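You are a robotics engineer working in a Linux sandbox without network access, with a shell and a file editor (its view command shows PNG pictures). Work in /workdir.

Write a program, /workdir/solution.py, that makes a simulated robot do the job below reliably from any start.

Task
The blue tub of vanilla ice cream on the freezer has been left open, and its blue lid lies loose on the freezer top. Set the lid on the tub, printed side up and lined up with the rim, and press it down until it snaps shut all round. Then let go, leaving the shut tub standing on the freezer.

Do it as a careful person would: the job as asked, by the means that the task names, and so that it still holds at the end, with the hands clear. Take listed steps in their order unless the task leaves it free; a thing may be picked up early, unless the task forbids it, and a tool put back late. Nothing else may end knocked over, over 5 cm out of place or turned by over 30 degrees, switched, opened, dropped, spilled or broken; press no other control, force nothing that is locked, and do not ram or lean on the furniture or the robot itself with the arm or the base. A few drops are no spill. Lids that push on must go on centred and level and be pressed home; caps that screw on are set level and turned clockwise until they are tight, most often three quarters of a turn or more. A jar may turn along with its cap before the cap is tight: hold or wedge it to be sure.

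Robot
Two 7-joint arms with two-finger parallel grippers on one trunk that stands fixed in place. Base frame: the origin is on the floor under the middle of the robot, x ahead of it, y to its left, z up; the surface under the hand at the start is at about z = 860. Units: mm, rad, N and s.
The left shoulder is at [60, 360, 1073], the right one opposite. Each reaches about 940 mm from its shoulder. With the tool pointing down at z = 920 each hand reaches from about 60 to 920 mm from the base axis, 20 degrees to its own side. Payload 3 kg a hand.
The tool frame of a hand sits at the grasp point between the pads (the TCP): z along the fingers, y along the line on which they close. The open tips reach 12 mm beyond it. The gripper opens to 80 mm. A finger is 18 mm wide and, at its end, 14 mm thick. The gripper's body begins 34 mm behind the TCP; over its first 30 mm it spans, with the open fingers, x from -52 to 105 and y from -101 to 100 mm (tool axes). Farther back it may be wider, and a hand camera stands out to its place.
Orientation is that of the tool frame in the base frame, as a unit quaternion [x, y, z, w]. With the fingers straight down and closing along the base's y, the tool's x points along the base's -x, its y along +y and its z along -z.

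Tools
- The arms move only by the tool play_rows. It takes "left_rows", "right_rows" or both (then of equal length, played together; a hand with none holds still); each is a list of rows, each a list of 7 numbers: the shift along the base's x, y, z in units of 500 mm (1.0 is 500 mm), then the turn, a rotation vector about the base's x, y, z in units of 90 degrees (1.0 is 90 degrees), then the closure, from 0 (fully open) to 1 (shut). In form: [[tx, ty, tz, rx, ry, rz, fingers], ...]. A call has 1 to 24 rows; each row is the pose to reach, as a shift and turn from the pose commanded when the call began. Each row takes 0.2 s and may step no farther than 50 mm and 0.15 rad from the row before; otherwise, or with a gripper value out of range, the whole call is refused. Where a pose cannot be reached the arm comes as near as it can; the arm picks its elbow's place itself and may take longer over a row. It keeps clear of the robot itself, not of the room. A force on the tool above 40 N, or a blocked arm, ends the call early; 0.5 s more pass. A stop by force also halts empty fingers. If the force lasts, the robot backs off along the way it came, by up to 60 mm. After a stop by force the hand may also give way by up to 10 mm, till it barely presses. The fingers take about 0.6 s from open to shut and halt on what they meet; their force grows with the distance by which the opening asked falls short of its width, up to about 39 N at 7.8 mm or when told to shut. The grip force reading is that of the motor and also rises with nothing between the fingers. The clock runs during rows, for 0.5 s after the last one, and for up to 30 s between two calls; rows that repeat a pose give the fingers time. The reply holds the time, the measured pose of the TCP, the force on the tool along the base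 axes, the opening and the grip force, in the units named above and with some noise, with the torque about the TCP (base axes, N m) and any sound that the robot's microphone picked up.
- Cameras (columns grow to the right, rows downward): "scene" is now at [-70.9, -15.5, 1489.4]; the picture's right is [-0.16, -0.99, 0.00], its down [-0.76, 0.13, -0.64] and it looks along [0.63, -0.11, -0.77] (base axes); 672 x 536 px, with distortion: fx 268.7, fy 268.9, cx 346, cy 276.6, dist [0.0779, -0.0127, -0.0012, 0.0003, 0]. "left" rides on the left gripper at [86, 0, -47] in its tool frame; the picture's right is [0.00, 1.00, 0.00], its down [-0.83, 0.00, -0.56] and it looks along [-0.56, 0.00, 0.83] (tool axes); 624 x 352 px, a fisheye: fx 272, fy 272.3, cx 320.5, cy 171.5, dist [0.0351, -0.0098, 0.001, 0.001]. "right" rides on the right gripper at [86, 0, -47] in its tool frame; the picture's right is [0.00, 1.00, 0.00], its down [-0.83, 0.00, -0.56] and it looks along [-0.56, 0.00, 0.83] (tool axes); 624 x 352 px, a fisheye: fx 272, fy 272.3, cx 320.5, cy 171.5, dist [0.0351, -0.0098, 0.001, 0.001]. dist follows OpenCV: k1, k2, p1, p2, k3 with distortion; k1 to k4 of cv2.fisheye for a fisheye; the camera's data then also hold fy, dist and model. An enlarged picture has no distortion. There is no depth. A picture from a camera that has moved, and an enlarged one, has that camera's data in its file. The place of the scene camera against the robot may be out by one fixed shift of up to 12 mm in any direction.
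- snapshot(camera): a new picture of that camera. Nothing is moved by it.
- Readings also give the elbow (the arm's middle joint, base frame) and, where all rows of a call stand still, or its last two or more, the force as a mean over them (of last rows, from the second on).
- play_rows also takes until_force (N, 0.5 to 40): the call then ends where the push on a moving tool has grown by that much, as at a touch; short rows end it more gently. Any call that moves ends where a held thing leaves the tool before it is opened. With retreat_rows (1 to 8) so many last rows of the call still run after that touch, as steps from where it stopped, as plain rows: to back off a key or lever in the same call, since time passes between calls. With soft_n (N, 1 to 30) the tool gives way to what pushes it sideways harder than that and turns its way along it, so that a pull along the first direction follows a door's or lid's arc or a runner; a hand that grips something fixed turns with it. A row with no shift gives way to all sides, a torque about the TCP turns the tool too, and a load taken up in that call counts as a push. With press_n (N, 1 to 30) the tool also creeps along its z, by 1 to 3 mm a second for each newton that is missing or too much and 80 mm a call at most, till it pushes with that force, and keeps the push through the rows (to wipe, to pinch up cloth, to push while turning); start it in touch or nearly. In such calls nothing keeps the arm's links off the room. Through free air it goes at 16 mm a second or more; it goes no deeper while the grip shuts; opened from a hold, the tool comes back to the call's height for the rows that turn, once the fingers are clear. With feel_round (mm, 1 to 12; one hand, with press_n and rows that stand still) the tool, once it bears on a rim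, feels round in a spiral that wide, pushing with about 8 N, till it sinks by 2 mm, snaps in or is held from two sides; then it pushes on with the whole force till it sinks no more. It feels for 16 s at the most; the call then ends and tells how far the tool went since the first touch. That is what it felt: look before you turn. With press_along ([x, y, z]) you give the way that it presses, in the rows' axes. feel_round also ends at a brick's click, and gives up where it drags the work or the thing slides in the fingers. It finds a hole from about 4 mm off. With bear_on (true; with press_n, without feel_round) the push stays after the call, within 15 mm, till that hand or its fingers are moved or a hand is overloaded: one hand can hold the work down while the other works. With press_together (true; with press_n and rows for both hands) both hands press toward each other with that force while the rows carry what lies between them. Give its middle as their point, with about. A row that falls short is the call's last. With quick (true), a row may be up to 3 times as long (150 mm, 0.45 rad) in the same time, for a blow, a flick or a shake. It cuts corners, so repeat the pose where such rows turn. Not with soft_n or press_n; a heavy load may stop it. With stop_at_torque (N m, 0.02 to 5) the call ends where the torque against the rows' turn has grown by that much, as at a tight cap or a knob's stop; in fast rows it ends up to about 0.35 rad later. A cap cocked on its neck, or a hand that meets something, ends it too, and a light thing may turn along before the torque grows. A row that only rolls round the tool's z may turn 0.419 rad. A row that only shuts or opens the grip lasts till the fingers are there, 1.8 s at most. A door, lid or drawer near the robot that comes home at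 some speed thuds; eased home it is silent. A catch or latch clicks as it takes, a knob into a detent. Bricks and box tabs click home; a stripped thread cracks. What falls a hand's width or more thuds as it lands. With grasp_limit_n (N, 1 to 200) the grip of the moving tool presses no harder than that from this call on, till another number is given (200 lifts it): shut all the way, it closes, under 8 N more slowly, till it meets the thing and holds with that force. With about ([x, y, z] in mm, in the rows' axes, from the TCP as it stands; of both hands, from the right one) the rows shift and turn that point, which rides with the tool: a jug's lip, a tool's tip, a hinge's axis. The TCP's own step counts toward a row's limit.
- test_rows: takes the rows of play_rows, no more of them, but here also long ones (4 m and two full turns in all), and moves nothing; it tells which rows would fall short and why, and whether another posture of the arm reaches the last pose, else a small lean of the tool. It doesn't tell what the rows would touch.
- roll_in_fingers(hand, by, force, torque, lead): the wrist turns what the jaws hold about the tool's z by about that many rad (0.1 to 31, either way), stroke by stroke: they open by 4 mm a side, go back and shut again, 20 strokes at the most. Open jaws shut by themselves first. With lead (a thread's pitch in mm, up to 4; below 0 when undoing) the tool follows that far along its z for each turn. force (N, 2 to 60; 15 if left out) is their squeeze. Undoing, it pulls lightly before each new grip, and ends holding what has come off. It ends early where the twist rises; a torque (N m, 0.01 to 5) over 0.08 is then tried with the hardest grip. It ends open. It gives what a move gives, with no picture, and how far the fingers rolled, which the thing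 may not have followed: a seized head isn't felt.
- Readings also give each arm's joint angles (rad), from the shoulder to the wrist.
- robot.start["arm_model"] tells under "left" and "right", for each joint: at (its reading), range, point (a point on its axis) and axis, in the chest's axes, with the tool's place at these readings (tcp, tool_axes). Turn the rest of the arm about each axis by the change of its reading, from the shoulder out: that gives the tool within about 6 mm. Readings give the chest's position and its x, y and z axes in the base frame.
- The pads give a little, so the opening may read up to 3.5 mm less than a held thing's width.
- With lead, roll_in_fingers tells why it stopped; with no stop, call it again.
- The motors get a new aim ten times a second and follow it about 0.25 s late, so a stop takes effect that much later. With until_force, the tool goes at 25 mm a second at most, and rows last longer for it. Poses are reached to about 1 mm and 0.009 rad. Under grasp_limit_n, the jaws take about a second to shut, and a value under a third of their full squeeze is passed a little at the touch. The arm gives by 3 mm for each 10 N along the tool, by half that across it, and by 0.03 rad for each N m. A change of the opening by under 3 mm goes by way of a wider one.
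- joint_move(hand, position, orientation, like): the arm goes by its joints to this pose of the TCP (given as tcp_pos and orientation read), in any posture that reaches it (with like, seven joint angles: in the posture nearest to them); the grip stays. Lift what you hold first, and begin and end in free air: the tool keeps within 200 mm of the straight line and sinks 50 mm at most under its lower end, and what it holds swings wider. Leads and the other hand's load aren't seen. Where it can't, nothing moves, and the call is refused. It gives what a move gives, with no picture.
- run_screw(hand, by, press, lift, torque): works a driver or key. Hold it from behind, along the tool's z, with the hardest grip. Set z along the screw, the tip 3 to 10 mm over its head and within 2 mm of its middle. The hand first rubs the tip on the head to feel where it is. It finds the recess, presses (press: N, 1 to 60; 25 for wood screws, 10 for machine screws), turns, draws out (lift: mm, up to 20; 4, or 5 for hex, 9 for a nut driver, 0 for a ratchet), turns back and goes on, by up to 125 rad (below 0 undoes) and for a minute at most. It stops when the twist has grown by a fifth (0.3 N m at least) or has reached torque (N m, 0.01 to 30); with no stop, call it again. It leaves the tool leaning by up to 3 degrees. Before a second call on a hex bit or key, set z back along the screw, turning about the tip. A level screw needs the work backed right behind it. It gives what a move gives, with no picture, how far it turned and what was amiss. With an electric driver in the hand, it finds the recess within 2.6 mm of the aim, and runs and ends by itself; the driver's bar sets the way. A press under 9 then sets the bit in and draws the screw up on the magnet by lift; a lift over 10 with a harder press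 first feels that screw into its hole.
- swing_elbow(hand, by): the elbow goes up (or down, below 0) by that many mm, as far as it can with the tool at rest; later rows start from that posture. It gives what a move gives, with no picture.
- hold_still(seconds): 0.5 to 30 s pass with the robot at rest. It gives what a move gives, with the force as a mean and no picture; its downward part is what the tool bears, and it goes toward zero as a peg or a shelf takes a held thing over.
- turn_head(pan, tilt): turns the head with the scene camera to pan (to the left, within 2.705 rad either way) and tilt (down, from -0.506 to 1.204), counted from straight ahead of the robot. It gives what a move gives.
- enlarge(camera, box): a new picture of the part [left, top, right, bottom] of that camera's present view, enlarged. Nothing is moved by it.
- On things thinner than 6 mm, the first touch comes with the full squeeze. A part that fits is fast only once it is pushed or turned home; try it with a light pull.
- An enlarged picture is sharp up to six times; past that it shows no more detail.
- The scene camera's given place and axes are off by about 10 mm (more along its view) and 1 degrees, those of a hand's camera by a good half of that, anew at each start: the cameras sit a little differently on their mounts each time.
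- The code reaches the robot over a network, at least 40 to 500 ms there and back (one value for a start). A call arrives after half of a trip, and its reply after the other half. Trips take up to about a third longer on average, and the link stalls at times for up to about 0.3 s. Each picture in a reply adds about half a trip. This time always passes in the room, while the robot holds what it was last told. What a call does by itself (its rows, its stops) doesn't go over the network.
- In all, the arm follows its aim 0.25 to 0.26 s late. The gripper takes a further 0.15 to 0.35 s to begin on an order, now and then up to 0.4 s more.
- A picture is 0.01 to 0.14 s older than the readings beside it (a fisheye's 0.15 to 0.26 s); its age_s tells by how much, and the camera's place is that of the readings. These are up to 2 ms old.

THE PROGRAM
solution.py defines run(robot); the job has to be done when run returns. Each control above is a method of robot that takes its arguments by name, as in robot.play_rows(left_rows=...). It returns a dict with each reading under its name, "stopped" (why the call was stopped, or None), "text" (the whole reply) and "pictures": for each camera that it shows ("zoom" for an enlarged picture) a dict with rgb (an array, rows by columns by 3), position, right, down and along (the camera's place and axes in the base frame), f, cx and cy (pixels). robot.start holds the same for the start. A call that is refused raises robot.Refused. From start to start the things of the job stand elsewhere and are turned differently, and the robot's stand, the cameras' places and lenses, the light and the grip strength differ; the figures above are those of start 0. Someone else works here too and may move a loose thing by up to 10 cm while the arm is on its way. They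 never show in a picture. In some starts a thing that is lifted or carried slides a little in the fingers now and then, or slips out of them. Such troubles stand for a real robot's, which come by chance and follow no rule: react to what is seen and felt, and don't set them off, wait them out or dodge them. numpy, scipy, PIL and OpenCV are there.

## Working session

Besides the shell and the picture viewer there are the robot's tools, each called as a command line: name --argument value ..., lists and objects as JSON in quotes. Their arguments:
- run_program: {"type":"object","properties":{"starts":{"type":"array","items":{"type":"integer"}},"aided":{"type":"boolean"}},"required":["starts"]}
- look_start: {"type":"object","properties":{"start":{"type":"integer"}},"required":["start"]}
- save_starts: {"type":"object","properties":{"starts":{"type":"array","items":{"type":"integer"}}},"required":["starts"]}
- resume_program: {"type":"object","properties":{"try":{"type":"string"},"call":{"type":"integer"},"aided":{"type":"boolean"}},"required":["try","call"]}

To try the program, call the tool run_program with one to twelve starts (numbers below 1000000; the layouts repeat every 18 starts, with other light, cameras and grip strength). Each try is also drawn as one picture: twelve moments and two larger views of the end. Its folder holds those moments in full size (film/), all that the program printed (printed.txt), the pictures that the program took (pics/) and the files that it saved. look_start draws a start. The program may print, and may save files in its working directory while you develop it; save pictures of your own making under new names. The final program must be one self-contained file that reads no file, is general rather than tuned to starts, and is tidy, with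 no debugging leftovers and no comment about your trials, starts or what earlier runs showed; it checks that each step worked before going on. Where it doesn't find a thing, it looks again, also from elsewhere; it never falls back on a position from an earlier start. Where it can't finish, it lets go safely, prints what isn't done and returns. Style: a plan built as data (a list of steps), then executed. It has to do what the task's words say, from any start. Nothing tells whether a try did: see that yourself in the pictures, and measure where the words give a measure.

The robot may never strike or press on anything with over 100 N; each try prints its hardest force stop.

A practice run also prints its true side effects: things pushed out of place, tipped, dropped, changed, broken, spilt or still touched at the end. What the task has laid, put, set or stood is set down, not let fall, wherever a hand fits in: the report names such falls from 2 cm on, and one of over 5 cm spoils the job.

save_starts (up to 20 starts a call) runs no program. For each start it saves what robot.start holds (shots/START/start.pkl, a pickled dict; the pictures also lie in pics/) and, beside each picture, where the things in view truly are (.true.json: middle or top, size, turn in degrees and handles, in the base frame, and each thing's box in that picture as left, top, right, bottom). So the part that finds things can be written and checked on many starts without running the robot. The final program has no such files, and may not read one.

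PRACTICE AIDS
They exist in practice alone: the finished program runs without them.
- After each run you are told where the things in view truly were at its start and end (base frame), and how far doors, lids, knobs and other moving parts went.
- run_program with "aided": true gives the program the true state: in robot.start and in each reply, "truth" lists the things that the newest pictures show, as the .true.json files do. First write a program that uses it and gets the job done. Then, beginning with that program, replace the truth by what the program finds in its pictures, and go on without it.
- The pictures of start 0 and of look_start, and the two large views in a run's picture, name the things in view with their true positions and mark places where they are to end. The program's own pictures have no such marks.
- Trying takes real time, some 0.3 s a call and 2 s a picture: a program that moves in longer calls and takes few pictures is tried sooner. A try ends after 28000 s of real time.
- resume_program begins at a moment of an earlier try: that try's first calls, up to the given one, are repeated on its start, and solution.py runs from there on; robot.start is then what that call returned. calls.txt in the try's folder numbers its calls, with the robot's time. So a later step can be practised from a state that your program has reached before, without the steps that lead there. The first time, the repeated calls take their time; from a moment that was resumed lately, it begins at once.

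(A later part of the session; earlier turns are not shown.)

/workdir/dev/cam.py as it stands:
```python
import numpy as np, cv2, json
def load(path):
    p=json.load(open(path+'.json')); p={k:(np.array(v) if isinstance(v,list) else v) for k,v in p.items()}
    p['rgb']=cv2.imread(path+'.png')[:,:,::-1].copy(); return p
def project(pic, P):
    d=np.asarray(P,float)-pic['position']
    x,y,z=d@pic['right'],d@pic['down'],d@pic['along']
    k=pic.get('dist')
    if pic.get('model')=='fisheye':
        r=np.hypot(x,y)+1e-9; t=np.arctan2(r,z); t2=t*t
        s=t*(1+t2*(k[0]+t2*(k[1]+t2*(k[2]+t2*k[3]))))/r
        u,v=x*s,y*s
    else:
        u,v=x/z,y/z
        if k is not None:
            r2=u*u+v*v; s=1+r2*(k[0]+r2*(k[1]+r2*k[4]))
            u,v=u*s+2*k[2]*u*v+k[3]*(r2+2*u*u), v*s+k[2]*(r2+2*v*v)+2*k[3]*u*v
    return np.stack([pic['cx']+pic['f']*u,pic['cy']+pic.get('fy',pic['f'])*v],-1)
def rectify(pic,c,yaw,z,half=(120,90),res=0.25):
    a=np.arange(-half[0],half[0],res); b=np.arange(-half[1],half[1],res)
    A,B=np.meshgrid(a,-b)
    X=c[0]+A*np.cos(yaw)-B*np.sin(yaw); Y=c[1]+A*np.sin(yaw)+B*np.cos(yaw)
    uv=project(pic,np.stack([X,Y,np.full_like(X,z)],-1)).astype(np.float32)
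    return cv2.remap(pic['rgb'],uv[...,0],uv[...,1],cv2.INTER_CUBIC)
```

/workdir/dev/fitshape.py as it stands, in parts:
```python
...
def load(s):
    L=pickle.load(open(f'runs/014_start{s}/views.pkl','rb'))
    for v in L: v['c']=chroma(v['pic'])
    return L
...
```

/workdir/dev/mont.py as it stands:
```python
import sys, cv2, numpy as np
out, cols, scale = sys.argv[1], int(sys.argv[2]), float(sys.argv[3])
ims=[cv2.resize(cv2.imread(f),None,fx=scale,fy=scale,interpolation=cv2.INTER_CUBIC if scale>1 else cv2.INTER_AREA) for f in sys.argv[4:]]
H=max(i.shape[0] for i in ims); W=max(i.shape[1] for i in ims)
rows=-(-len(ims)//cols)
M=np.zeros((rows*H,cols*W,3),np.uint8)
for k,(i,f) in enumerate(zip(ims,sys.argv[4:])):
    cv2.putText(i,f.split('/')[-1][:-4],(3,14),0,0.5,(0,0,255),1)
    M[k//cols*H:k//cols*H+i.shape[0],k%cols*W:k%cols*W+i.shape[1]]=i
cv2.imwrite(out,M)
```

```bash
cd /workdir; cat dev/fitshape.py; cat dev/fit2.py; cat solution.py | tail -120; cat shots/0/pics/*scene*.true.json; cat shots/0/pics/000_scene.json
```

```text
import numpy as np, cv2, pickle, sys, glob
from scipy.optimize import least_squares
from scipy.spatial.transform import Rotation as Rot
from scipy.ndimage import gaussian_filter1d
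sys.path.insert(0,'dev')
from cam import project as proj0
TH=np.linspace(0,2*np.pi,120,endpoint=False)
def outline(a,b,n):
    d=np.stack([a*np.cos(TH),b*np.sin(TH)],1)
    return d/((np.abs(np.cos(TH))**n+np.abs(np.sin(TH))**n)**(1/n))[:,None]
def level(p,a,b,n): return (np.abs(p[:,0]/a)**n+np.abs(p[:,1]/b)**n)**(1/n)
def place(p,pose,z):
    c,s=np.cos(pose[2]),np.sin(pose[2])
    return np.stack([pose[0]+c*p[:,0]-s*p[:,1],pose[1]+s*p[:,0]+c*p[:,1],860+z+0*p[:,0]],1)
def fixed(pic,fix):
    A=np.array([pic['right'],pic['down'],pic['along']]); B=Rot.from_rotvec(fix[:3]/100).as_matrix()@A
    return dict(pic,right=B[0],down=B[1],along=B[2],position=pic['position']+fix[3:]@A)
def chroma(pic):
    rgb=cv2.GaussianBlur(pic['rgb'].astype(np.float32),(0,0),0.6)
    c=np.log(((rgb[...,0]+rgb[...,1])/2+6)/(rgb[...,2]+6)); c-=np.median(c[rgb.sum(2)>150]); c[rgb.sum(2)<12]=np.nan
    return c
S0=dict(la=87.5,lb=60,ln=4,lta=87.,ltb=59.5,lh=8.5,ia=77,ib=52,inn=4,iz=62,ra=80,rb=54.5,rn=4,rz=89)
def rings(kind,S):
    if kind=='lid': return [((S['la'],S['lb'],S['ln']),0),((S['lta'],S['ltb'],S['ln']),S['lh'])]
    return [((S['ia'],S['ib'],S['inn']),S['iz']),((S['ra'],S['rb'],S['rn']),S['rz'])]
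def edges(v,kind,pose,fix,S,reach):
    pic=fixed(v['pic'],fix); rs=rings(kind,S); out=[]
    c,s=np.cos(pose[2]),np.sin(pose[2]); d=pic['position']-[pose[0],pose[1],860]; eye=np.array([c*d[0]+s*d[1],-s*d[0]+c*d[1],d[2]])
    for k in (0,1):
        sh,z=rs[k]; sh2,z2=rs[1-k]; p=outline(*sh)
        q=eye[:2]+(p-eye[:2])*(eye[2]-z2)/(eye[2]-z); lv=level(q,*sh2)
        ok=lv>1.003 if kind=='lid' else lv<0.98
        uv=proj0(pic,place(p,pose,z)); t=np.roll(uv,-1,0)-np.roll(uv,1,0); n=np.stack([t[:,1],-t[:,0]],1); n/=np.linalg.norm(n,axis=1)[:,None]
        n*=np.sign(np.sum(n*(proj0(pic,place(p*1.01,pose,z))-uv),1))[:,None]
        ss=np.arange(-reach-4,reach+4.01,.25); xy=(uv[:,None]+n[:,None]*ss[None,:,None]).astype(np.float32)
        pr=cv2.remap(v['c'],xy[...,0],xy[...,1],cv2.INTER_LINEAR,borderValue=np.nan)*(-1 if kind=='lid' else 1)
        ok&=np.isfinite(pr).all(1); pr=np.nan_to_num(pr)
        g=-gaussian_filter1d(pr,3,axis=1,order=1); j=np.argmax(g[:,16:-16],1)+16; r=np.arange(len(p))
        a,b,cc=g[r,j-1],g[r,j],g[r,j+1]; off=ss[j]+.25*np.clip((a-cc)/(2*(a-2*b+cc)-1e-12),-1,1)
        ins,outs=pr[r,j-10],pr[r,j+10]
        ok&=(ins-outs>(0.3 if kind=='lid' else 0.1))&(b>=a)&(b>=cc)&((outs<0.35) if kind=='lid' else (outs>-0.12)&(ins>0.2))
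        out.append((k,np.flatnonzero(ok),(uv+n*off[:,None])[ok],n[ok]))
    return out
def resid(v,kind,pose,fix,S,E):
    pic=fixed(v['pic'],fix); rs=rings(kind,S)
    return np.concatenate([np.sum((proj0(pic,place(outline(*rs[k][0])[i],pose,rs[k][1]))-uv)*n,1) for k,i,uv,n in E])
def fit1(v,kind,pose,fix,S,reaches=(20,8,3)):
    for reach in reaches:
        E=edges(v,kind,pose,fix,S,reach)
        if sum(len(e[1]) for e in E)<20: return None
        pose=least_squares(lambda x:resid(v,kind,x,fix,S,E),pose,loss='soft_l1',f_scale=reach/6,x_scale=[1,1,.01]).x
    return pose
def load(s):
    L=pickle.load(open(f'runs/014_start{s}/views.pkl','rb'))
    for v in L: v['c']=chroma(v['pic'])
    return L
def tr(v,kind):
    t=v['truth']['lid' if kind=='lid' else 'ice cream tub']; return np.array([*t['centre'][:2],np.radians(t['yaw'])])
if __name__=='__main__':
    starts=(0,2,3,4,6,10,13,15); D={s:load(s) for s in starts}; S=dict(S0); keys=[k for k in S if k!='rz']
    X={s:np.r_[np.zeros(12),tr(D[s][0],'lid'),tr(D[s][0],'tub')] for s in starts}
    get=lambda x,v,kind:(x[12:15] if kind=='lid' else x[15:18], x[:6] if v['hand']=='left' else x[6:12])
    for it,reach in enumerate((22,10,5,3,3)):
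        O={s:[(v,kind,edges(v,kind,*get(X[s],v,kind),S,reach)) for v in D[s][:14] for kind in (['lid'] if v['hand']=='right' and v['tag'][0]=='c' else ['tub'])] for s in starts}
        def rs(s,x,S): return np.concatenate([resid(v,kind,*get(x,v,kind),S,E) for v,kind,E in O[s]]+[x[:12]*.02])
        if it<2:
            for s in starts: X[s]=least_squares(lambda x:rs(s,x,S),X[s],loss='soft_l1',f_scale=1,x_scale='jac').x
        else:
            from scipy.sparse import lil_matrix
            n=[len(rs(s,X[s],S)) for s in starts]; J=lil_matrix((sum(n),18*len(starts)+len(keys))); J[:,-len(keys):]=1
            for i in range(len(starts)): J[sum(n[:i]):sum(n[:i+1]),18*i:18*i+18]=1
            f=lambda y:np.concatenate([rs(s,y[18*i:18*i+18],dict(S,**dict(zip(keys,y[-len(keys):])))) for i,s in enumerate(starts)])
            y=np.r_[np.concatenate([X[s] for s in starts]),[S[k] for k in keys]]
            from scipy.optimize._numdiff import approx_derivative
            for _ in range(4):
                r=f(y); Jd=approx_derivative(f,y,method='2-point',abs_step=1e-5,sparsity=J).toarray(); w=1/(1+(r/.5)**2)
                y=y-np.linalg.solve(Jd.T@(Jd*w[:,None])+1e-6*np.eye(len(y)),Jd.T@(r*w))
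            for i,s in enumerate(starts): X[s]=y[18*i:18*i+18]
            S.update(zip(keys,y[-len(keys):])); print({k:round(float(v),2) for k,v in S.items()})
    for s in starts:
        x=X[s]; r=rs(s,x,S); e=np.r_[x[12:15]-tr(D[s][0],'lid'),x[15:]-tr(D[s][0],'tub')]*[1,1,57.3,1,1,57.3]
        print(s,'fix',np.round(x[:12],1),'err',np.round(e,2),'mad',round(np.median(np.abs(r)),3))
    for kind in ('lid','tub'):
      for k in (0,1):
        acc=[[] for _ in TH]
        for s in starts:
            for v,kd,E in O[s]:
                if kd==kind:
                    for i,r in zip(E[k][1],resid(v,kd,*get(X[s],v,kd),S,[E[k]])): acc[i].append(r)
        print(kind,k,' '.join(f'{np.median(a):.1f}' if a else '-' for a in acc[::3]))
    pickle.dump((S,X),open('dev/shape.pkl','wb'))
import sys; sys.path.insert(0,'dev')
import fitshape as F
from fitshape import *
S,X=pickle.load(open('dev/shape.pkl','rb'))
old=F.fixed
def fx(pic,fix):
    p=old(pic,fix[:6])
    if len(fix)>6: p.update(f=p['f']*(1+fix[6]/100),fy=p['fy']*(1+fix[6]/100),cx=p['cx']+fix[7],cy=p['cy']+fix[8],dist=p['dist']+[fix[9]/100,0,0,0])
    return p
F.fixed=fx
for s in (0,6,13,15):
    L=load(s); x=X[s]
    for hand,kind,idx,fix,pose in (('right','lid',range(6),x[6:12],x[12:15]),('left','tub',range(6,12),x[:6],x[15:])):
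        for extra in (0,4):
            y=np.r_[pose,fix,np.zeros(extra)]
            for it in range(2):
                O=[(L[i],edges(L[i],kind,y[:3],y[3:],S,3)) for i in idx]
                r=least_squares(lambda y:np.concatenate([resid(v,kind,y[:3],y[3:],S,E) for v,E in O]+[y[3:]*.02]),y,loss='soft_l1',f_scale=.3,x_scale='jac'); y=r.x
            per=[(fit1(v,kind,y[:3],y[3:],S,(3,))-y[:3])*[1,1,57.3] for v,E in O]
            print(s,hand,np.round(y[3:],1),'err',np.round((y[:3]-tr(L[0],kind))*[1,1,57.3],2),'mad',round(np.median(np.abs(r.fun)),3))
            if not extra: print('     ',' '.join(str(np.round(p,1)) for p in per))
import numpy as np, cv2, pickle
from scipy.spatial.transform import Rotation as Rot
H=('left','right')
class Bot:
    def __init__(s, robot):
        s.r = robot; s.last = robot.start; s.truth = {}
        s.note(robot.start)
        s.cmd = {h: s.pose(h) for h in H}
    def note(s, rep):
        if 'left_tcp_pos' in rep: s.last = rep
        for t in rep.get('truth') or []: s.truth[t['name']] = t
        return rep
    def pose(s, h):
        return np.array(s.last[h+'_tcp_pos'], float), Rot.from_quat(s.last[h+'_orientation'])
    def sync(s):
        s.cmd = {h: s.pose(h) for h in H}
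    def show(s, tag, hands=H):
        r = s.last
        snd = [l for l in r['text'].split('\n') if not l.startswith(('time','left','right','chest','head','stopped'))]
        print(tag, r['time'], *[f"{h[0]} {r[h+'_tcp_pos']} F{r[h+'_contact_force']}" for h in hands], (r['stopped'] or '')[:90], snd or '')
    def look(s, cam='scene'):
        s.note(s.r.snapshot(camera=cam))
        for n in ('lid', 'ice cream tub'):
            t = s.truth[n]; print('   ', n, t['centre'], t['yaw'], t['tilt'], t['foot_top_z'], end='')
        print()
    def move(s, step=40., turn=0.13, hold=0, **kw):
        goals = {h: kw.pop(h) for h in H if h in kw}
        for attempt in range(8):
            n = 1; d = {}
            for h, (p, R, g) in goals.items():
                p0, R0 = s.cmd[h]
                dp = np.array(p, float) - p0; dr = (R * R0.inv()).as_rotvec()
                d[h] = dp, dr, g
                n = max(n, int(np.ceil(np.linalg.norm(dp)/step)), int(np.ceil(np.linalg.norm(dr)/turn)))
            m = min(n, 24 - hold)
            rows = {h+'_rows': [[*(dp*min(k,m)/n/500), *(dr*min(k,m)/n/(np.pi/2)), g] for k in range(1, m+1+hold)] for h,(dp,dr,g) in d.items()}
            rep = s.note(s.r.play_rows(**rows, **kw))
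            for h,(dp,dr,g) in d.items():
                s.cmd[h] = s.pose(h) if rep['stopped'] or kw.get('press_n') else (s.cmd[h][0]+dp*m/n, Rot.from_rotvec(dr*m/n)*s.cmd[h][1])
            if m == n or rep['stopped']: return rep
        return rep

DOWN = Rot.from_quat([0,1,0,0])
def down(yaw=0., pitch=0.):
    return Rot.from_euler('z', yaw) * Rot.from_euler('y', pitch) * DOWN
def vec(a): return np.array([np.cos(a), np.sin(a), 0])
UP=np.array([0,0,1.])
def grip(c, a, half, z, g=0.25, tilt=np.radians(12)):
    out = {}
    for h, ang in (('left', a+np.pi), ('right', a)):
        R = down(ang, -tilt)
        corner = c - vec(ang)*half + UP*z
        out[h] = (corner - R.apply([-9,0,12.4]), R, g)
    return out
def tp(b, n):
    t = b.truth[n]; c = np.array(t['centre']); c[2] = 860
    return c, np.radians(t['yaw']) % np.pi
def path(b, fn, n, hold=0, **kw):
    """fn(s) for s in (0,1] gives {hand:(p,R,g)}"""
    goals = [fn(min(k,n)/n) for k in range(1, n+1+hold)]
    for i in range(0, len(goals), 24):
        part = goals[i:i+24]
        rows = {h+'_rows': [[*((g[h][0]-b.cmd[h][0])/500), *((g[h][1]*b.cmd[h][1].inv()).as_rotvec()/(np.pi/2)), g[h][2]] for g in part] for h in part[0]}
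        rep = b.note(b.r.play_rows(**rows, **kw))
        for h in part[0]: b.cmd[h] = b.pose(h) if rep['stopped'] else part[-1][h][:2]
        if rep['stopped']: break
    return rep

def run(robot):
    b = Bot(robot)
    def probe(h, x, y, z0, z1, R=down(), g=1):
        b.move(**{h:([x,y,z0], R, g)})
        rep = b.move(**{h:([x,y,z1], R, g)}, step=3.0, until_force=2)
        print('probe', x, y, np.round(np.array(rep[h+'_tcp_pos'])-[0,0,872.4],1), bool(rep['stopped']))
        b.move(**{h:([x,y,z0], R, g)})
    b.move(left=([450,330,1150], down(), 0))
    b.move(right=([790,-200,960], down(), 1))
    for x,y in ((775,-200),(790,-260),(795,-60),(810,-60),(780,-60)): probe('right', x, y, 930, 868)
    # pushes
    def pusher(c, heading, back, side, z): return dict(right=(c-vec(heading)*(back+8.5)+vec(heading+np.pi/2)*side+UP*(12.4+z), down(heading-np.pi), 0))
    for heading, half, side, slant, curv, L in ((np.pi,58.3,20,15,0,60),(0,58.3,0,-15,0,50),(np.pi,58.3,0,0,1/180,100),(None,85,0,0,0,50)):
        c, a = tp(b, 'lid')
        hs = a+np.arange(4)*np.pi/2; heading = hs[np.argmax(np.cos(hs-(heading if heading is not None else -np.pi/4)))]
        flip = np.cos(heading) > 0
        def P(c, hd, back, z):
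            d = pusher(c, hd, back, side, z)
            return dict(right=(d['right'][0], down(hd) if flip else d['right'][1], 0.25 if half>80 else 0))
        b.move(**P(c, heading, half+6, 60)); b.move(**P(c, heading, half+6, 2.5), step=5, until_force=4); b.show('down', ['right'])
        b.move(**P(c, heading, half-1.5, 2.5), step=3)
        def at(s):
            if curv: th = s*L*curv; return c+(vec(heading)*np.sin(th)+vec(heading+np.pi/2)*(1-np.cos(th)))/curv, heading+th
            return c+vec(heading+np.radians(slant))*s*L, heading
        path(b, lambda s: P(*at(s), half-1.5, 2.5), 20, until_force=8); b.show('pushed', ['right'])
        b.move(**P(*at(1), half+6, 2.5)); b.move(**P(*at(1), half+6, 120))
        print('   expect', np.round(at(1)[0],1), round(np.degrees(at(1)[1]-heading+a)-180,1)); b.look('right')
    b.move(right=([500,-300,1100], down(), 0))
    c = np.array([620,0,860.])
    for half in (84, 58):
        b.move(**grip(c, np.pi/2, 90, 150))
        for al in (90, 60, 45, 30, 20, 90, 120, 135, 150, 160, 90):
            a0 = b.cmd['right'][1].apply([-1,0,0]); a0 = np.arctan2(a0[1], a0[0])
            r = path(b, lambda s: grip(c, a0+(np.radians(al)-a0)*s, half, 150), 12)
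            print(half, al, [float(np.round(np.linalg.norm(b.pose(h)[0]-b.cmd[h][0]),1)) for h in H], r['stopped'], [l[:150] for l in r['text'].split('\n') if 'short' in l or 'clear' in l], r['time'])
            b.sync()
    print(robot.test_rows(right_rows=[[0.5,0.5,0,0,0,0,0]])['text'])
{"time_s": 0.0, "things": [{"name": "ice cream tub", "centre": [694.0, 72.0, 905.0], "size": [163.0, 112.0, 89.0], "yaw": -94.0, "tilt": 0, "foot_top_z": [860.0, 949.0], "box": [250, 201, 302, 243]}, {"name": "lid", "centre": [700.0, -150.0, 865.0], "size": [175.0, 120.0, 10.0], "yaw": -90.0, "tilt": 0, "foot_top_z": [860.0, 869.0], "box": [319, 212, 368, 237]}]}{"position": [-70.9, -15.5, 1489.4], "right": [-0.1641, -0.9865, 0.0], "down": [-0.7556, 0.1257, -0.6429], "along": [0.6341, -0.1055, -0.766], "f": 268.7, "cx": 346.0, "cy": 276.6, "fy": 268.9, "dist": [0.0779, -0.0127, -0.0012, 0.0003, 0], "model": "radial", "age_s": 0.033}
```

View /workdir/start0/pics/000_scene.png

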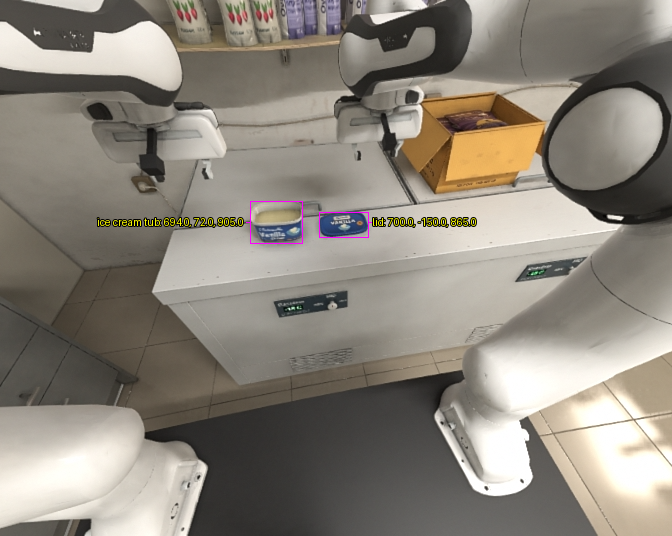

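```bash
cd /workdir; python3 - <<'E'
import json,glob,pickle,numpy as np
for s in range(18):
    t={}
    for f in glob.glob(f'shots/{s}/pics/*.true.json'):
        for x in json.load(open(f))['things']: t[x['name']]=x
    st=pickle.load(open(f'shots/{s}/start.pkl','rb'))
    print(s,t['lid']['centre'],t['lid']['yaw'],t['ice cream tub']['centre'],t['ice cream tub']['yaw']%180, st['left_tcp_pos'],st['right_tcp_pos'],st['head pan, tilt'],st['chest position'])
print(st.keys()); print(st['arm_model']); print(st['text'])
print({k:(v if k!='rgb' else v.shape) for k,v in st['pictures']['left'].items()})
E
ls runs/015_start3; cat runs/015_start3/printed.txt
```

```text
0 [700.0, -150.0, 865.0] -90.0 [694.0, 72.0, 905.0] 86.0 [520.2, 218.3, 1185.2] [596.5, -219.1, 1161.2] [-0.164, 0.873] [-0.1, -0.0, 1073.0]
1 [700.0, -150.0, 865.0] -90.0 [674.0, 21.0, 905.0] 12.0 [579.5, 149.0, 1153.5] [543.4, -268.4, 1213.4] [-0.12, 0.621] [0.0, 0.1, 1073.1]
2 [650.0, -200.0, 865.0] -90.0 [597.0, 94.0, 905.0] 63.0 [486.7, 252.1, 1233.6] [548.3, -298.3, 1148.7] [0.119, 0.883] [0.0, -0.0, 1073.2]
3 [700.0, -150.0, 865.0] -90.0 [692.0, 168.0, 905.0] 68.0 [498.5, 210.4, 1226.5] [534.1, -187.4, 1205.9] [0.033, 0.738] [0.1, 0.1, 1073.1]
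4 [650.0, -150.0, 865.0] -90.0 [623.0, 139.0, 905.0] 45.0 [516.3, 293.7, 1170.4] [539.7, -145.8, 1128.0] [-0.101, 0.686] [-0.0, 0.0, 1073.0]
5 [700.0, -150.0, 865.0] -90.0 [648.0, 167.0, 905.0] 9.0 [443.7, 282.5, 1128.7] [549.4, -127.5, 1203.3] [-0.009, 0.613] [-0.1, -0.1, 1072.9]
6 [750.0, -200.0, 865.0] -90.0 [667.0, 57.0, 905.0] 118.0 [657.4, 212.0, 1190.4] [505.3, -290.5, 1196.5] [-0.216, 0.642] [0.1, 0.0, 1072.9]
7 [700.0, -100.0, 865.0] -90.0 [651.0, 215.0, 905.0] 37.0 [453.1, 269.8, 1128.7] [538.1, -131.0, 1192.9] [0.316, 0.531] [0.1, 0.2, 1073.0]
8 [700.0, -150.0, 865.0] -90.0 [667.0, 48.0, 905.0] 174.0 [624.1, 225.8, 1136.1] [635.9, -279.1, 1156.5] [-0.215, 0.848] [0.0, 0.1, 1072.9]
9 [750.0, -150.0, 865.0] -90.0 [742.0, 73.0, 905.0] 125.0 [540.2, 247.4, 1130.2] [515.8, -179.4, 1181.7] [0.038, 0.546] [-0.2, 0.0, 1072.9]
10 [650.0, -200.0, 865.0] -90.0 [633.0, 76.0, 905.0] 114.0 [567.0, 183.2, 1142.7] [480.4, -216.7, 1147.9] [-0.225, 0.675] [0.0, -0.0, 1073.1]
11 [700.0, -150.0, 865.0] -90.0 [680.0, 148.0, 905.0] 27.0 [555.4, 275.0, 1210.7] [529.5, -199.4, 1132.4] [-0.173, 0.721] [-0.1, -0.0, 1072.9]
12 [750.0, -200.0, 865.0] -90.0 [743.0, 51.0, 905.0] 50.0 [516.4, 179.4, 1208.7] [598.3, -347.2, 1133.8] [0.098, 0.567] [0.1, -0.0, 1073.1]
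13 [700.0, -150.0, 865.0] -90.0 [667.0, 81.0, 905.0] 147.0 [637.7, 286.6, 1234.5] [553.5, -231.3, 1164.6] [-0.01, 0.695] [0.1, 0.1, 1072.9]
14 [700.0, -200.0, 865.0] -90.0 [709.0, 144.0, 905.0] 107.0 [543.4, 305.7, 1207.3] [513.1, -169.1, 1190.3] [-0.066, 0.745] [-0.0, 0.1, 1072.9]
15 [700.0, -200.0, 865.0] -90.0 [668.0, 73.0, 905.0] 149.0 [507.6, 209.6, 1200.0] [627.1, -229.9, 1190.0] [-0.014, 0.646] [-0.1, -0.1, 1073.2]
16 [700.0, -150.0, 865.0] -90.0 [699.0, 179.0, 905.0] 111.0 [571.1, 271.5, 1191.9] [486.1, -204.6, 1129.5] [0.201, 0.475] [0.1, -0.1, 1073.0]
17 [750.0, -150.0, 865.0] -90.0 [695.0, 101.0, 905.0] 142.0 [497.2, 253.9, 1164.2] [650.1, -237.9, 1164.8] [0.25, 0.712] [0.1, -0.2, 1073.0]
dict_keys(['stopped', 'text', 'time', 'left_tcp_pos', 'left_orientation', 'left_contact_force', 'left_torque', 'left_width', 'left_finger_force', 'left_joint angles', 'left_elbow', 'right_tcp_pos', 'right_orientation', 'right_contact_force', 'right_torque', 'right_width', 'right_finger_force', 'right_joint angles', 'right_elbow', 'chest position', 'chest axes', 'head pan, tilt', 'pictures', 'arm_model'])
{'left': {'at': [0.10594, -0.35011, 0.11484, 2.19877, 0.04084, 1.29102, 0.20228], 'range': [[-2.86234, 2.86234], [-1.72788, 1.72788], [-2.86234, 2.86234], [0.10472, 3.03687], [-2.86234, 2.86234], [-0.57596, 3.12414], [-3.64774, 2.07694]], 'point': [[60.0, 360.0, 0.0], [60.0, 360.0, 0.0], [-47.8, 371.5, 296.8], [27.8, 353.9, 324.9], [410.9, 271.8, 298.1], [410.9, 271.8, 298.1], [497.1, 254.1, 191.1]], 'axis': [[0.0, 0.0, -1.0], [0.1057, 0.9944, 0.0], [0.3411, -0.0362, -0.9393], [0.212, 0.9765, 0.0393], [-0.9415, 0.1933, 0.2762], [0.2011, 0.9796, 0.0], [0.0001, 0.0, 1.0]], 'slides': [False, False, False, False, False, False, False], 'tcp': [497.1, 254.1, 91.1], 'tool_axes': [[-1.0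, 0.0002, 0.0001], [0.0002, 1.0, 0.0], [-0.0001, 0.0, -1.0]]}, 'right': {'at': [0.1199, 0.12828, 0.09093, 1.66522, -0.01187, 1.34862, 0.21293], 'range': [[-2.86234, 2.86234], [-1.72788, 1.72788], [-2.86234, 2.86234], [0.10472, 3.03687], [-2.86234, 2.86234], [-0.57596, 3.12414], [-3.64774, 2.07694]], 'point': [[60.0, -360.0, 0.0], [60.0, -360.0, 0.0], [100.1, -355.2, 313.4], [180.1, -338.0, 302.9], [564.2, -256.0, 298.8], [564.2, -256.0, 298.8], [650.2, -237.4, 191.8]], 'axis': [[0.0, 0.0, 1.0], [-0.1197, 0.9928, 0.0], [0.1269, 0.0153, 0.9918], [-0.2086, 0.9779, 0.0116], [0.9534, 0.2059, -0.2203], [-0.2111, 0.9775, 0.0], [0.0, 0.0, -1.0]], 'slides': [False, False, False, False, False, False, False], 'tcp': [650.2, -237.4, 91.8], 'tool_axes': [[-1.0, 0.0001, 0.0], [0.0001, 1.0, 0.0], [0.0, 0.0, -1.0]]}}
time: 0.0
left_tcp_pos: [497.2, 253.9, 1164.2]
left_orientation: [0.0, 1.0, 0.0, 0.0]
left_contact_force: [-0.8, 0.9, -0.1]
left_torque: [0.0, 0.03, -0.04]
left_width: 80.0
left_finger_force: 0.0
left_joint angles: [0.106, -0.351, 0.115, 2.199, 0.04, 1.292, 0.202]
left_elbow: [27.5, 353.0, 1400.0]
right_tcp_pos: [650.1, -237.9, 1164.8]
right_orientation: [0.0, 1.0, 0.0, 0.0]
right_contact_force: [-0.5, 0.1, -0.3]
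right_torque: [-0.02, -0.02, 0.0]
right_width: 80.1
right_finger_force: 0.0
right_joint angles: [0.12, 0.127, 0.091, 1.665, -0.012, 1.349, 0.213]
right_elbow: [178.7, -336.1, 1376.1]
chest position: [0.1, -0.2, 1073.0]
chest axes: [[1.0, -0.0002, 0.0], [0.0002, 1.0, 0.0], [0.0, 0.0, 1.0]]
head pan, tilt: [0.25, 0.712]
{'position': array([ 410.6,  253.6, 1211.2]), 'right': array([ 1.e-04,  1.e+00, -7.e-04]), 'down': array([8.281e-01, 3.000e-04, 5.607e-01]), 'along': array([ 5.607e-01, -6.000e-04, -8.281e-01]), 'f': 272.0, 'cx': 320.5, 'cy': 171.5, 'fy': 272.3, 'dist': array([ 0.0351, -0.0098,  0.001 ,  0.001 ]), 'model': 'fisheye', 'age_s': 0.238, 'rgb': (352, 624, 3)}
calls.txt
film
film.png
pics
printed.txt
solution.py
probe 775 -200 [ 774.6 -200.2    2.3] True
probe 790 -260 [ 790.1 -259.7    2.4] True
probe 795 -60 [796.  -60.8  39.4] True
probe 810 -60 [807.8 -58.7  39.7] True
probe 780 -60 [779.6 -60.5   2.4] True
down 40.3 r [772.8, -169.7, 876.2] F[0.0, 0.6, 0.3]  
pushed 46.1 r [707.9, -184.8, 874.7] F[-0.6, -0.3, 0.9]  
   expect [ 642.  -165.5  860. ] -90.0
    lid [640.0, -162.0, 865.0] -84.0 0 [860.0, 869.0]    ice cream tub [692.0, 168.0, 905.0] 68.0 0 [860.0, 949.0]
down 52.7 r [567.9, -168.7, 875.9] F[-0.2, 0.3, 0.7]  
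pushed 58.5 r [624.4, -176.3, 874.7] F[-0.3, 0.1, -0.4]  
   expect [ 689.4 -169.8  860. ] -84.0
    lid [691.0, -166.0, 865.0] -86.0 0 [860.0, 869.0]    ice cream tub [692.0, 168.0, 905.0] 68.0 0 [860.0, 949.0]
down 65.1 r [764.0, -160.5, 875.4] F[-0.6, -0.3, 1.1]  
pushed 71.2 r [651.1, -161.3, 875.3] F[0.2, 0.3, -0.5]  
   expect [ 598.2 -199.6  860. ] -54.2
    lid [605.0, -212.0, 865.0] -58.0 0 [860.0, 869.0]    ice cream tub [692.0, 168.0, 905.0] 68.0 0 [860.0, 949.0]
down 79.7 r [552.2, -127.4, 874.9] F[-0.4, 0.5, 0.7]  
pushed 85.5 r [582.9, -176.2, 875.1] F[0.0, 0.4, -0.3]  
   expect [ 631.5 -254.4  860. ] -58.0
    lid [632.0, -255.0, 865.0] -59.0 0 [860.0, 869.0]    ice cream tub [692.0, 168.0, 905.0] 68.0 0 [860.0, 949.0]
84 90 [2.9, 1.2] None [] 96.3
84 60 [2.0, 1.5] None [] 99.3
84 45 [1.7, 0.9] None [] 102.3
84 30 [1.2, 0.5] None [] 105.3
84 20 [0.9, 0.3] None [] 108.3
84 90 [1.4, 0.9] None [] 111.3
84 120 [1.2, 1.4] None [] 114.6
84 135 [1.3, 1.5] None [] 117.6
84 150 [0.8, 1.0] None [] 120.6
84 160 [1.2, 1.0] None [] 123.6
84 90 [1.0, 0.8] None [] 126.7
58 90 [1.2, 1.3] None [] 130.6
58 60 [1.0, 1.7] None [] 133.6
58 45 [0.3, 0.6] None [] 136.7
58 30 [0.8, 0.3] None [] 139.7
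58 20 [1.0, 1.2] None [] 142.7
58 90 [0.9, 1.2] None [] 145.7
58 120 [0.8, 0.6] None [] 148.7
58 135 [1.2, 0.5] None [] 151.7
58 150 [0.2, 1.5] None [] 154.8
58 160 [0.6, 0.5] None [] 157.9
58 90 [0.8, 1.1] None [] 160.9
right hand would fall short: row 1 (row 1: the arm would meet the other arm; short by 178.0 mm and 0.0 rad; no clear posture reaches the last pose from here)
```

```bash
cd /workdir; python3 dev/mont.py /tmp/m.png 3 1 shots/{1,5,9}/pics/000_{scene,left,right}.png
```

```text
(no output)
```

View /tmp/m.png

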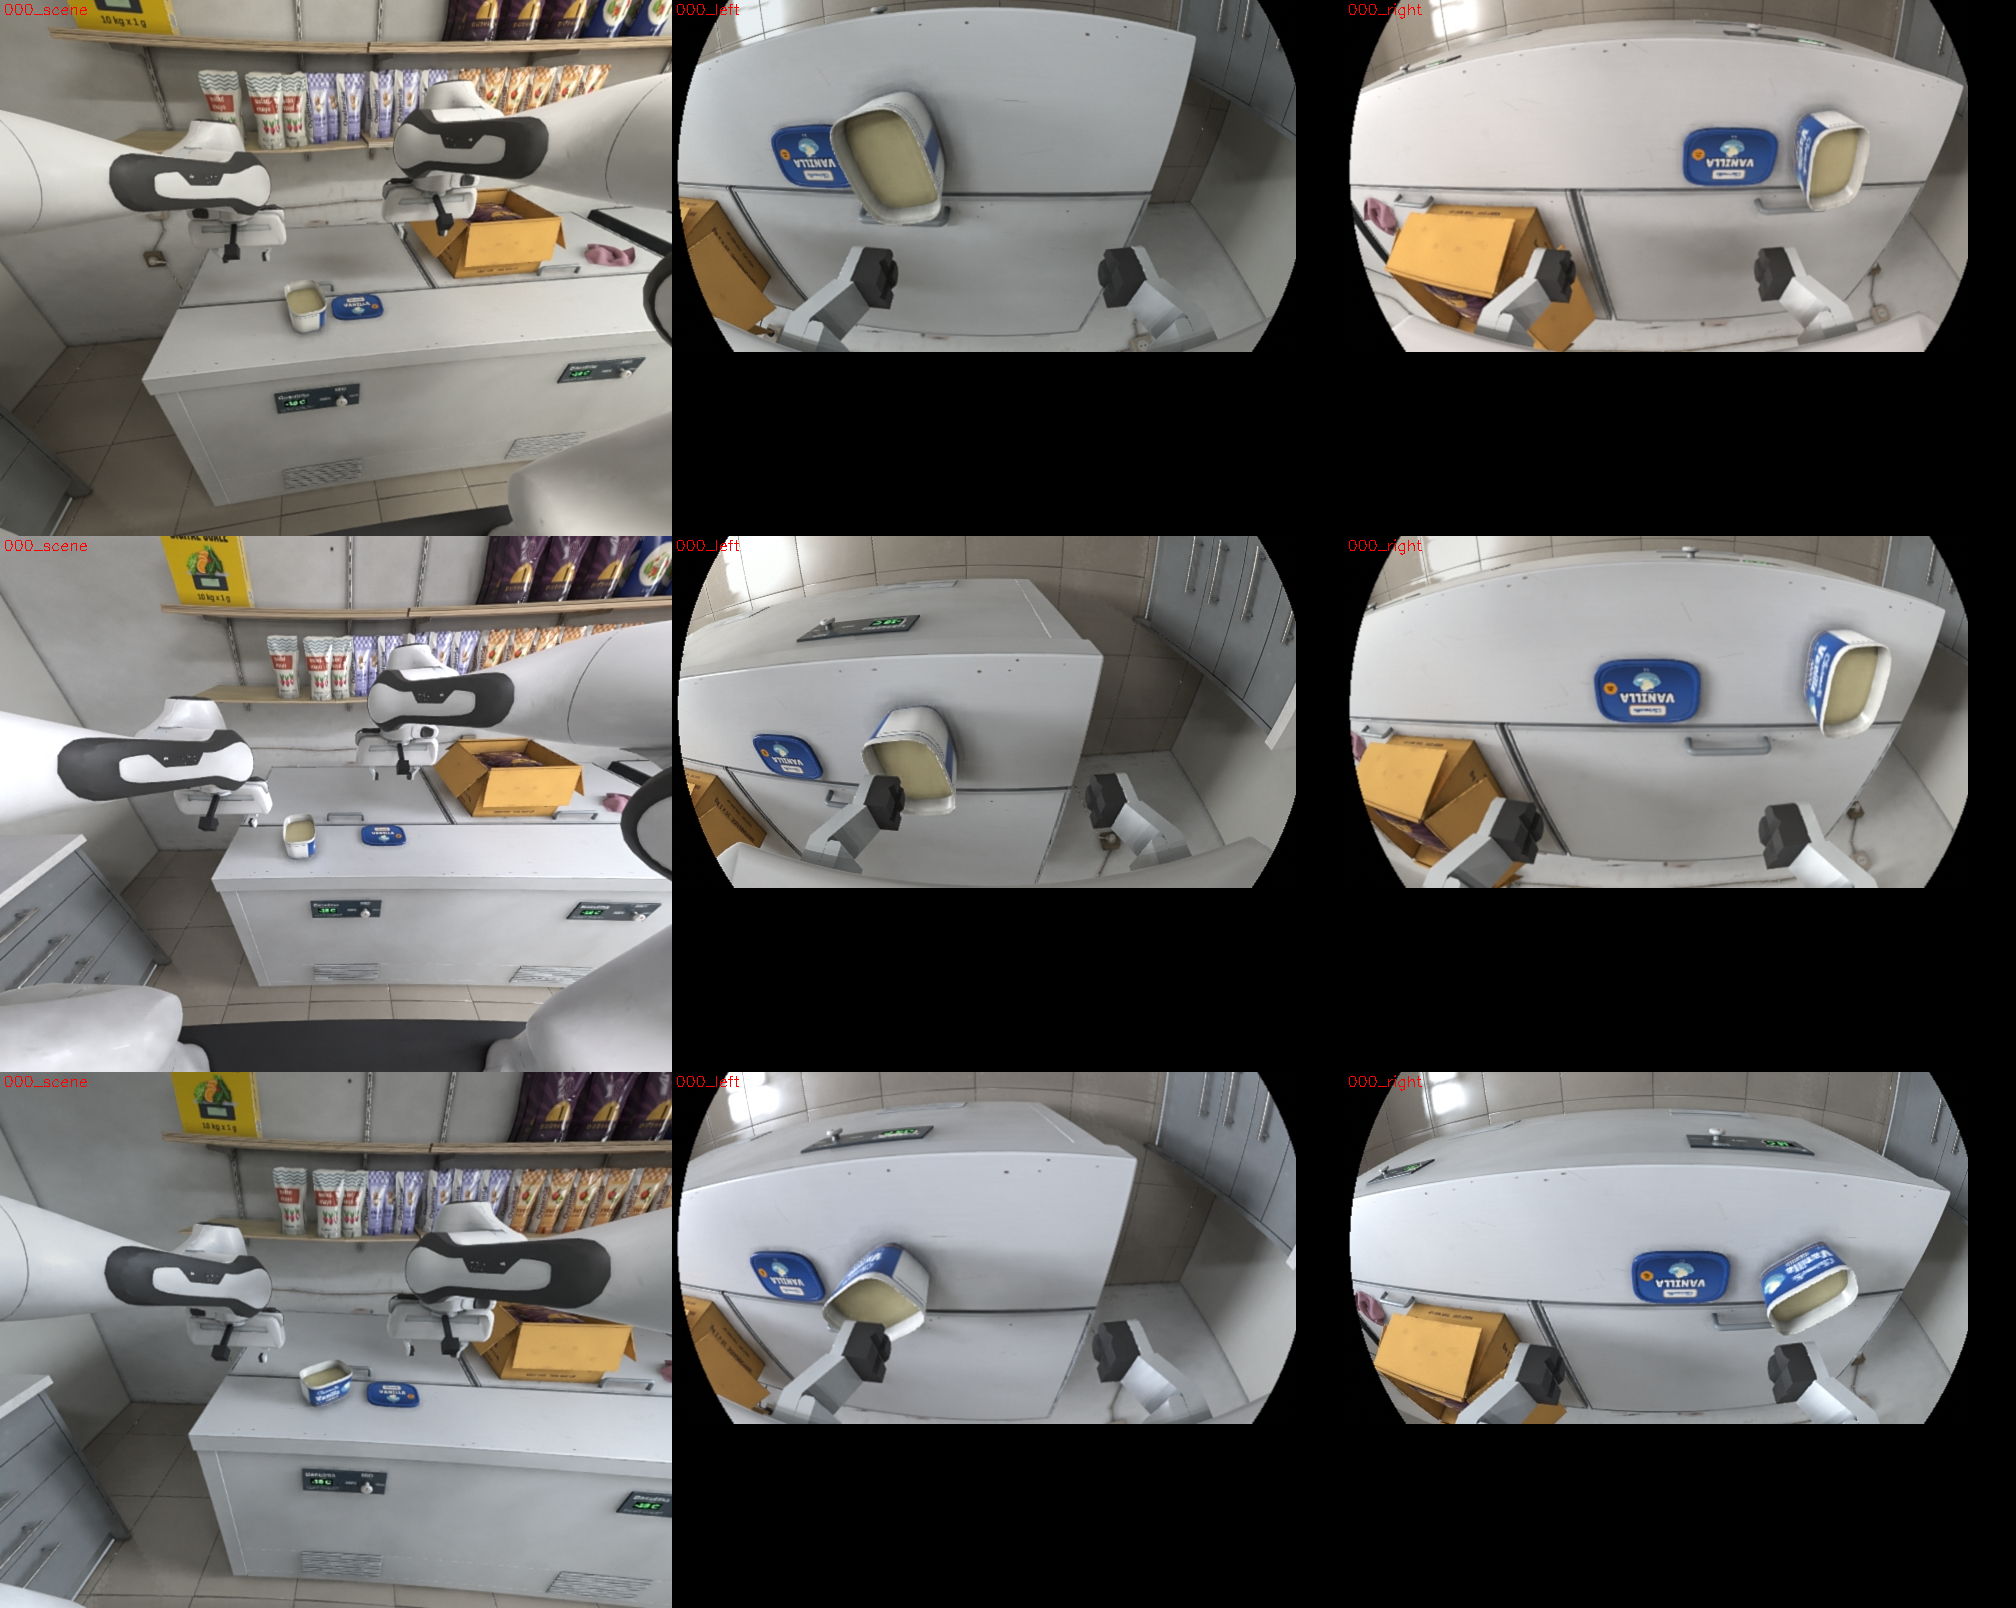

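```bash
cd /workdir; grep -l press_together runs/*/solution.py; cat runs/007_start3/printed.txt | cut -c1-220; sed -n '/^def run/,$p' runs/007_start3/solution.py
```

```text
above 4.0 l [700.1, -42.6, 1000.3] F[0.9, 0.7, 0.6] r [699.3, -255.6, 999.0] F[0.3, -0.7, 0.7]  
    lid [700.0, -150.0, 865.0] -90.0 0 [860.0, 869.0]    ice cream tub [692.0, 168.0, 905.0] 68.0 0 [860.0, 949.0]
low 5.5 l [699.5, -45.3, 895.4] F[-0.1, 0.5, -0.4] r [699.9, -254.4, 893.8] F[-0.1, -0.4, 0.0]  
low 7.7 l [700.6, -45.5, 874.2] F[-1.6, 0.6, -0.1] r [699.9, -254.2, 874.9] F[-0.4, 0.5, 0.1]  
sq 81 9.9 l [700.4, -55.1, 875.2] F[0.0, 5.5, 0.4] r [699.8, -245.2, 874.9] F[0.3, -4.3, 0.2]  
lift 12.1 l [699.9, -55.5, 994.5] F[0.0, 4.3, -0.7] r [699.9, -245.4, 995.9] F[-0.2, -4.3, -0.2]  
    lid [700.0, -150.0, 985.0] -90.0 1 [979.0, 991.0]    ice cream tub [692.0, 168.0, 905.0] 68.0 0 [860.0, 949.0]
over 16.9 l [727.4, 255.7, 996.5] F[1.7, 5.4, -0.2] r [656.8, 79.2, 995.5] F[-2.3, -4.5, 0.1]  
    lid [692.0, 168.0, 986.0] -112.0 0 [981.0, 991.0]    ice cream tub [692.0, 168.0, 905.0] 68.0 0 [860.0, 949.0]
    lid [692.0, 168.0, 986.0] -112.0 0 [981.0, 991.0]    ice cream tub [692.0, 168.0, 905.0] 68.0 0 [860.0, 949.0]
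over 19.4 l [727.5, 256.3, 975.2] F[3.1, 4.8, -0.1] r [657.1, 80.2, 974.2] F[-1.5, -6.0, -0.7]  
    lid [692.0, 168.0, 964.0] -112.0 0 [959.0, 970.0]    ice cream tub [692.0, 168.0, 905.0] 68.0 0 [860.0, 949.0]
    lid [692.0, 168.0, 964.0] -112.0 0 [959.0, 970.0]    ice cream tub [692.0, 168.0, 905.0] 68.0 0 [860.0, 949.0]
down 95 21.8 l [727.8, 256.4, 965.1] F[2.2, 5.9, 0.3] r [657.2, 80.5, 964.3] F[-3.3, -5.9, 0.0]  
    lid [693.0, 169.0, 955.0] -112.0 0 [950.0, 960.0]    ice cream tub [692.0, 168.0, 905.0] 68.0 0 [860.0, 949.0]
down 93 23.1 l [727.9, 256.6, 963.4] F[2.9, 5.5, 0.6] r [657.6, 80.5, 963.2] F[-3.0, -5.0, -0.3]  
    lid [693.0, 168.0, 953.0] -112.0 0 [948.0, 958.0]    ice cream tub [692.0, 168.0, 905.0] 68.0 0 [860.0, 949.0]
down 91 24.5 l [728.3, 256.6, 962.2] F[2.3, 5.7, 0.2] r [657.4, 80.6, 960.2] F[-3.2, -4.7, 0.0]  
    lid [693.0, 169.0, 951.0] -112.0 0 [946.0, 957.0]    ice cream tub [693.0, 169.0, 905.0] 68.0 0 [860.0, 949.0]
down 89 25.9 l [728.2, 256.5, 960.3] F[2.6, 6.0, 0.1] r [657.3, 80.4, 959.1] F[-2.4, -5.9, 0.5]  
    lid [693.0, 168.0, 950.0] -112.0 0 [944.0, 955.0]    ice cream tub [693.0, 169.0, 905.0] 68.0 0 [860.0, 949.0]
down 87 27.2 l [728.2, 256.8, 959.8] F[3.1, 5.4, 2.2] r [657.5, 80.8, 958.6] F[-2.0, -4.6, 3.1]  
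    lid [693.0, 169.0, 949.0] -112.0 0 [945.0, 954.0]    ice cream tub [693.0, 169.0, 905.0] 68.0 0 [860.0, 949.0]
def run(robot):
    b = Bot(robot)
    c, a = tp(b, 'lid')
    b.move(**grip(c, a, 94, 130)); b.show('above'); b.look()
    c, a = tp(b, 'lid')
    b.move(**grip(c, a, 92, 25)); b.show('low')
    b.move(**grip(c, a, 92, 5.0), step=5); b.show('low')
    half = 81
    b.move(**grip(c, a, half, 5.0), step=2, hold=2); b.show(f'sq {half}')
    b.move(**grip(c, a, half, 125), step=15); b.show('lift'); b.look('right')
    t, at = tp(b, 'ice cream tub')
    path(b, lambda s: grip(c+(t-c)*s, a+(at-a)*s, half, 125), 20); b.show('over'); b.look('right'); b.look('left')
    c, a = t, at; t, at = tp(b, 'ice cream tub')
    path(b, lambda s: grip(c+(t-c)*s, a+(at-a)*s, half, 125-20*s), 8); b.show('over'); b.look('right'); b.look('left')
    for z in (95, 93, 91, 89, 87):
        b.move(**grip(t, at, half, z), step=2, hold=2); b.show(f'down {z}'); b.look('right')
```

```bash
cd /workdir; cat > dev/feas.py <<'E'
import numpy as np, json, glob
def reach(side, tip, yaw, lean):
    f=np.stack([np.cos(yaw),np.sin(yaw),0*yaw],-1); u=np.array([0,0,1.])
    z=np.sin(lean)*f-np.cos(lean)*u; x=-np.cos(lean)*f-np.sin(lean)*u
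    F=tip+9*x-222.4*z; d=F-[60,360*side,1073]; al=(d*z).sum(-1)
    return 719-np.hypot(np.sqrt((d*d).sum(-1)-al**2)-88,al)
G={'L':(0,83.5,0),'S':(90,58,90),'+':(31,73.5,45),'-':(-31,73.5,-45)}
def best(c,th,grips,leans,lim=65,zs=(90,170)):
    out={}
    a0=np.degrees(np.arctan2(c[1],c[0]))+90
    for g in grips:
        d,r,y=G[g]; a=(th+d-a0+90)%180-90+a0
        if abs(a-a0)>lim: continue
        v=np.array([np.cos(np.radians(a)),np.sin(np.radians(a)),0]); m=[]
        for side in (1,-1):
            m.append(max(min(reach(side,np.array([*c,860+z])+side*r*v,np.radians(np.array(a-d+y-(180 if side>0 else 0))),np.radians(l)) for z in zs) for l in leans))
        out[g]=(round(a),round(min(m)))
    return out
T=[]
for s in range(18):
    t={}
    for f in glob.glob(f'shots/{s}/pics/*.true.json'):
        for x in json.load(open(f))['things']: t[x['name']]=x
    c=np.array(t['ice cream tub']['centre'][:2]); th=t['ice cream tub']['yaw']%180; T.append((c,th))
    print(s,c,th,best(c,th,'LS+-',[12]),best(c,th,'LS+-',[12,22,32]))
rng=np.random.default_rng(0)
P=[(c+rng.uniform(60,100)*np.array([np.cos(a),np.sin(a)]),th) for c,th in T for a in rng.uniform(0,2*np.pi,20)]
for grips in ('LS','L+-','LS+-'):
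  for leans in ([12],[12,22],[12,22,32],[12,22,32,42]):
    print(grips,leans,[np.mean([max([v[1] for v in best(c,th,grips,leans).values()]+[-99])>15 for c,th in Q]).round(2) for Q in (T,P)])
E
python3 dev/feas.py
```

```text
0 [694.  72.] 86.0 {'L': (86, 95), '+': (117, 9), '-': (55, 39)} {'L': (86, 134), '+': (117, 9), '-': (55, 39)}
1 [674.  21.] 12.0 {'S': (102, 91), '+': (43, 45)} {'S': (102, 109), '+': (43, 45)}
2 [597.  94.] 63.0 {'L': (63, 162), 'S': (153, 28), '+': (94, 134)} {'L': (63, 162), 'S': (153, 28), '+': (94, 154)}
3 [692. 168.] 68.0 {'L': (68, 82), 'S': (158, -97), '+': (99, 8)} {'L': (68, 94), 'S': (158, -97), '+': (99, 22)}
4 [623. 139.] 45.0 {'L': (45, 106), 'S': (135, 17), '+': (76, 123)} {'L': (45, 106), 'S': (135, 17), '+': (76, 168)}
5 [648. 167.] 9.0 {'S': (99, 52), '+': (40, 96), '-': (158, -56)} {'S': (99, 86), '+': (40, 96), '-': (158, -56)}
6 [667.  57.] 118.0 {'L': (118, 50), '+': (149, -26), '-': (87, 129)} {'L': (118, 50), '+': (149, -26), '-': (87, 132)}
7 [651. 215.] 37.0 {'S': (127, -31), '+': (68, 70)} {'S': (127, -29), '+': (68, 124)}
8 [667.  48.] 174.0 {'S': (84, 119), '-': (143, 14)} {'S': (84, 151), '-': (143, 14)}
9 [742.  73.] 125.0 {'L': (125, -40), 'S': (35, -23), '+': (156, -110), '-': (94, 43)} {'L': (125, -40), 'S': (35, -23), '+': (156, -110), '-': (94, 87)}
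10 [633.  76.] 114.0 {'L': (114, 82), '+': (145, 2), '-': (83, 156)} {'L': (114, 89), '+': (145, 2), '-': (83, 157)}
11 [680. 148.] 27.0 {'S': (117, 1), '+': (58, 98)} {'S': (117, 10), '+': (58, 99)}
12 [743.  51.] 50.0 {'L': (50, -14), 'S': (140, -55), '+': (81, 52)} {'L': (50, -14), 'S': (140, -55), '+': (81, 78)}
13 [667.  81.] 147.0 {'L': (147, -26), 'S': (57, 88), '-': (116, 60)} {'L': (147, -26), 'S': (57, 88), '-': (116, 81)}
14 [709. 144.] 107.0 {'L': (107, 4), '+': (138, -80), '-': (76, 69)} {'L': (107, 21), '+': (138, -80), '-': (76, 82)}
15 [668.  73.] 149.0 {'L': (149, -28), 'S': (59, 89), '-': (118, 58)} {'L': (149, -28), 'S': (59, 89), '-': (118, 76)}
16 [699. 179.] 111.0 {'L': (111, -14), '+': (142, -98), '-': (80, 53)} {'L': (111, 2), '+': (142, -98), '-': (80, 104)}
17 [695. 101.] 142.0 {'L': (142, -48), 'S': (52, 57), '-': (111, 38)} {'L': (142, -48), 'S': (52, 57), '-': (111, 66)}
LS [12] [np.float64(0.67), np.float64(0.73)]
LS [12, 22] [np.float64(0.67), np.float64(0.75)]
LS [12, 22, 32] [np.float64(0.72), np.float64(0.76)]
LS [12, 22, 32, 42] [np.float64(0.72), np.float64(0.77)]
L+- [12] [np.float64(0.94), np.float64(0.77)]
L+- [12, 22] [np.float64(0.94), np.float64(0.82)]
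L+- [12, 22, 32] [np.float64(0.94), np.float64(0.85)]
L+- [12, 22, 32, 42] [np.float64(0.94), np.float64(0.86)]
LS+- [12] [np.float64(1.0), np.float64(0.87)]
LS+- [12, 22] [np.float64(1.0), np.float64(0.92)]
LS+- [12, 22, 32] [np.float64(1.0), np.float64(0.94)]
LS+- [12, 22, 32, 42] [np.float64(1.0), np.float64(0.95)]
```

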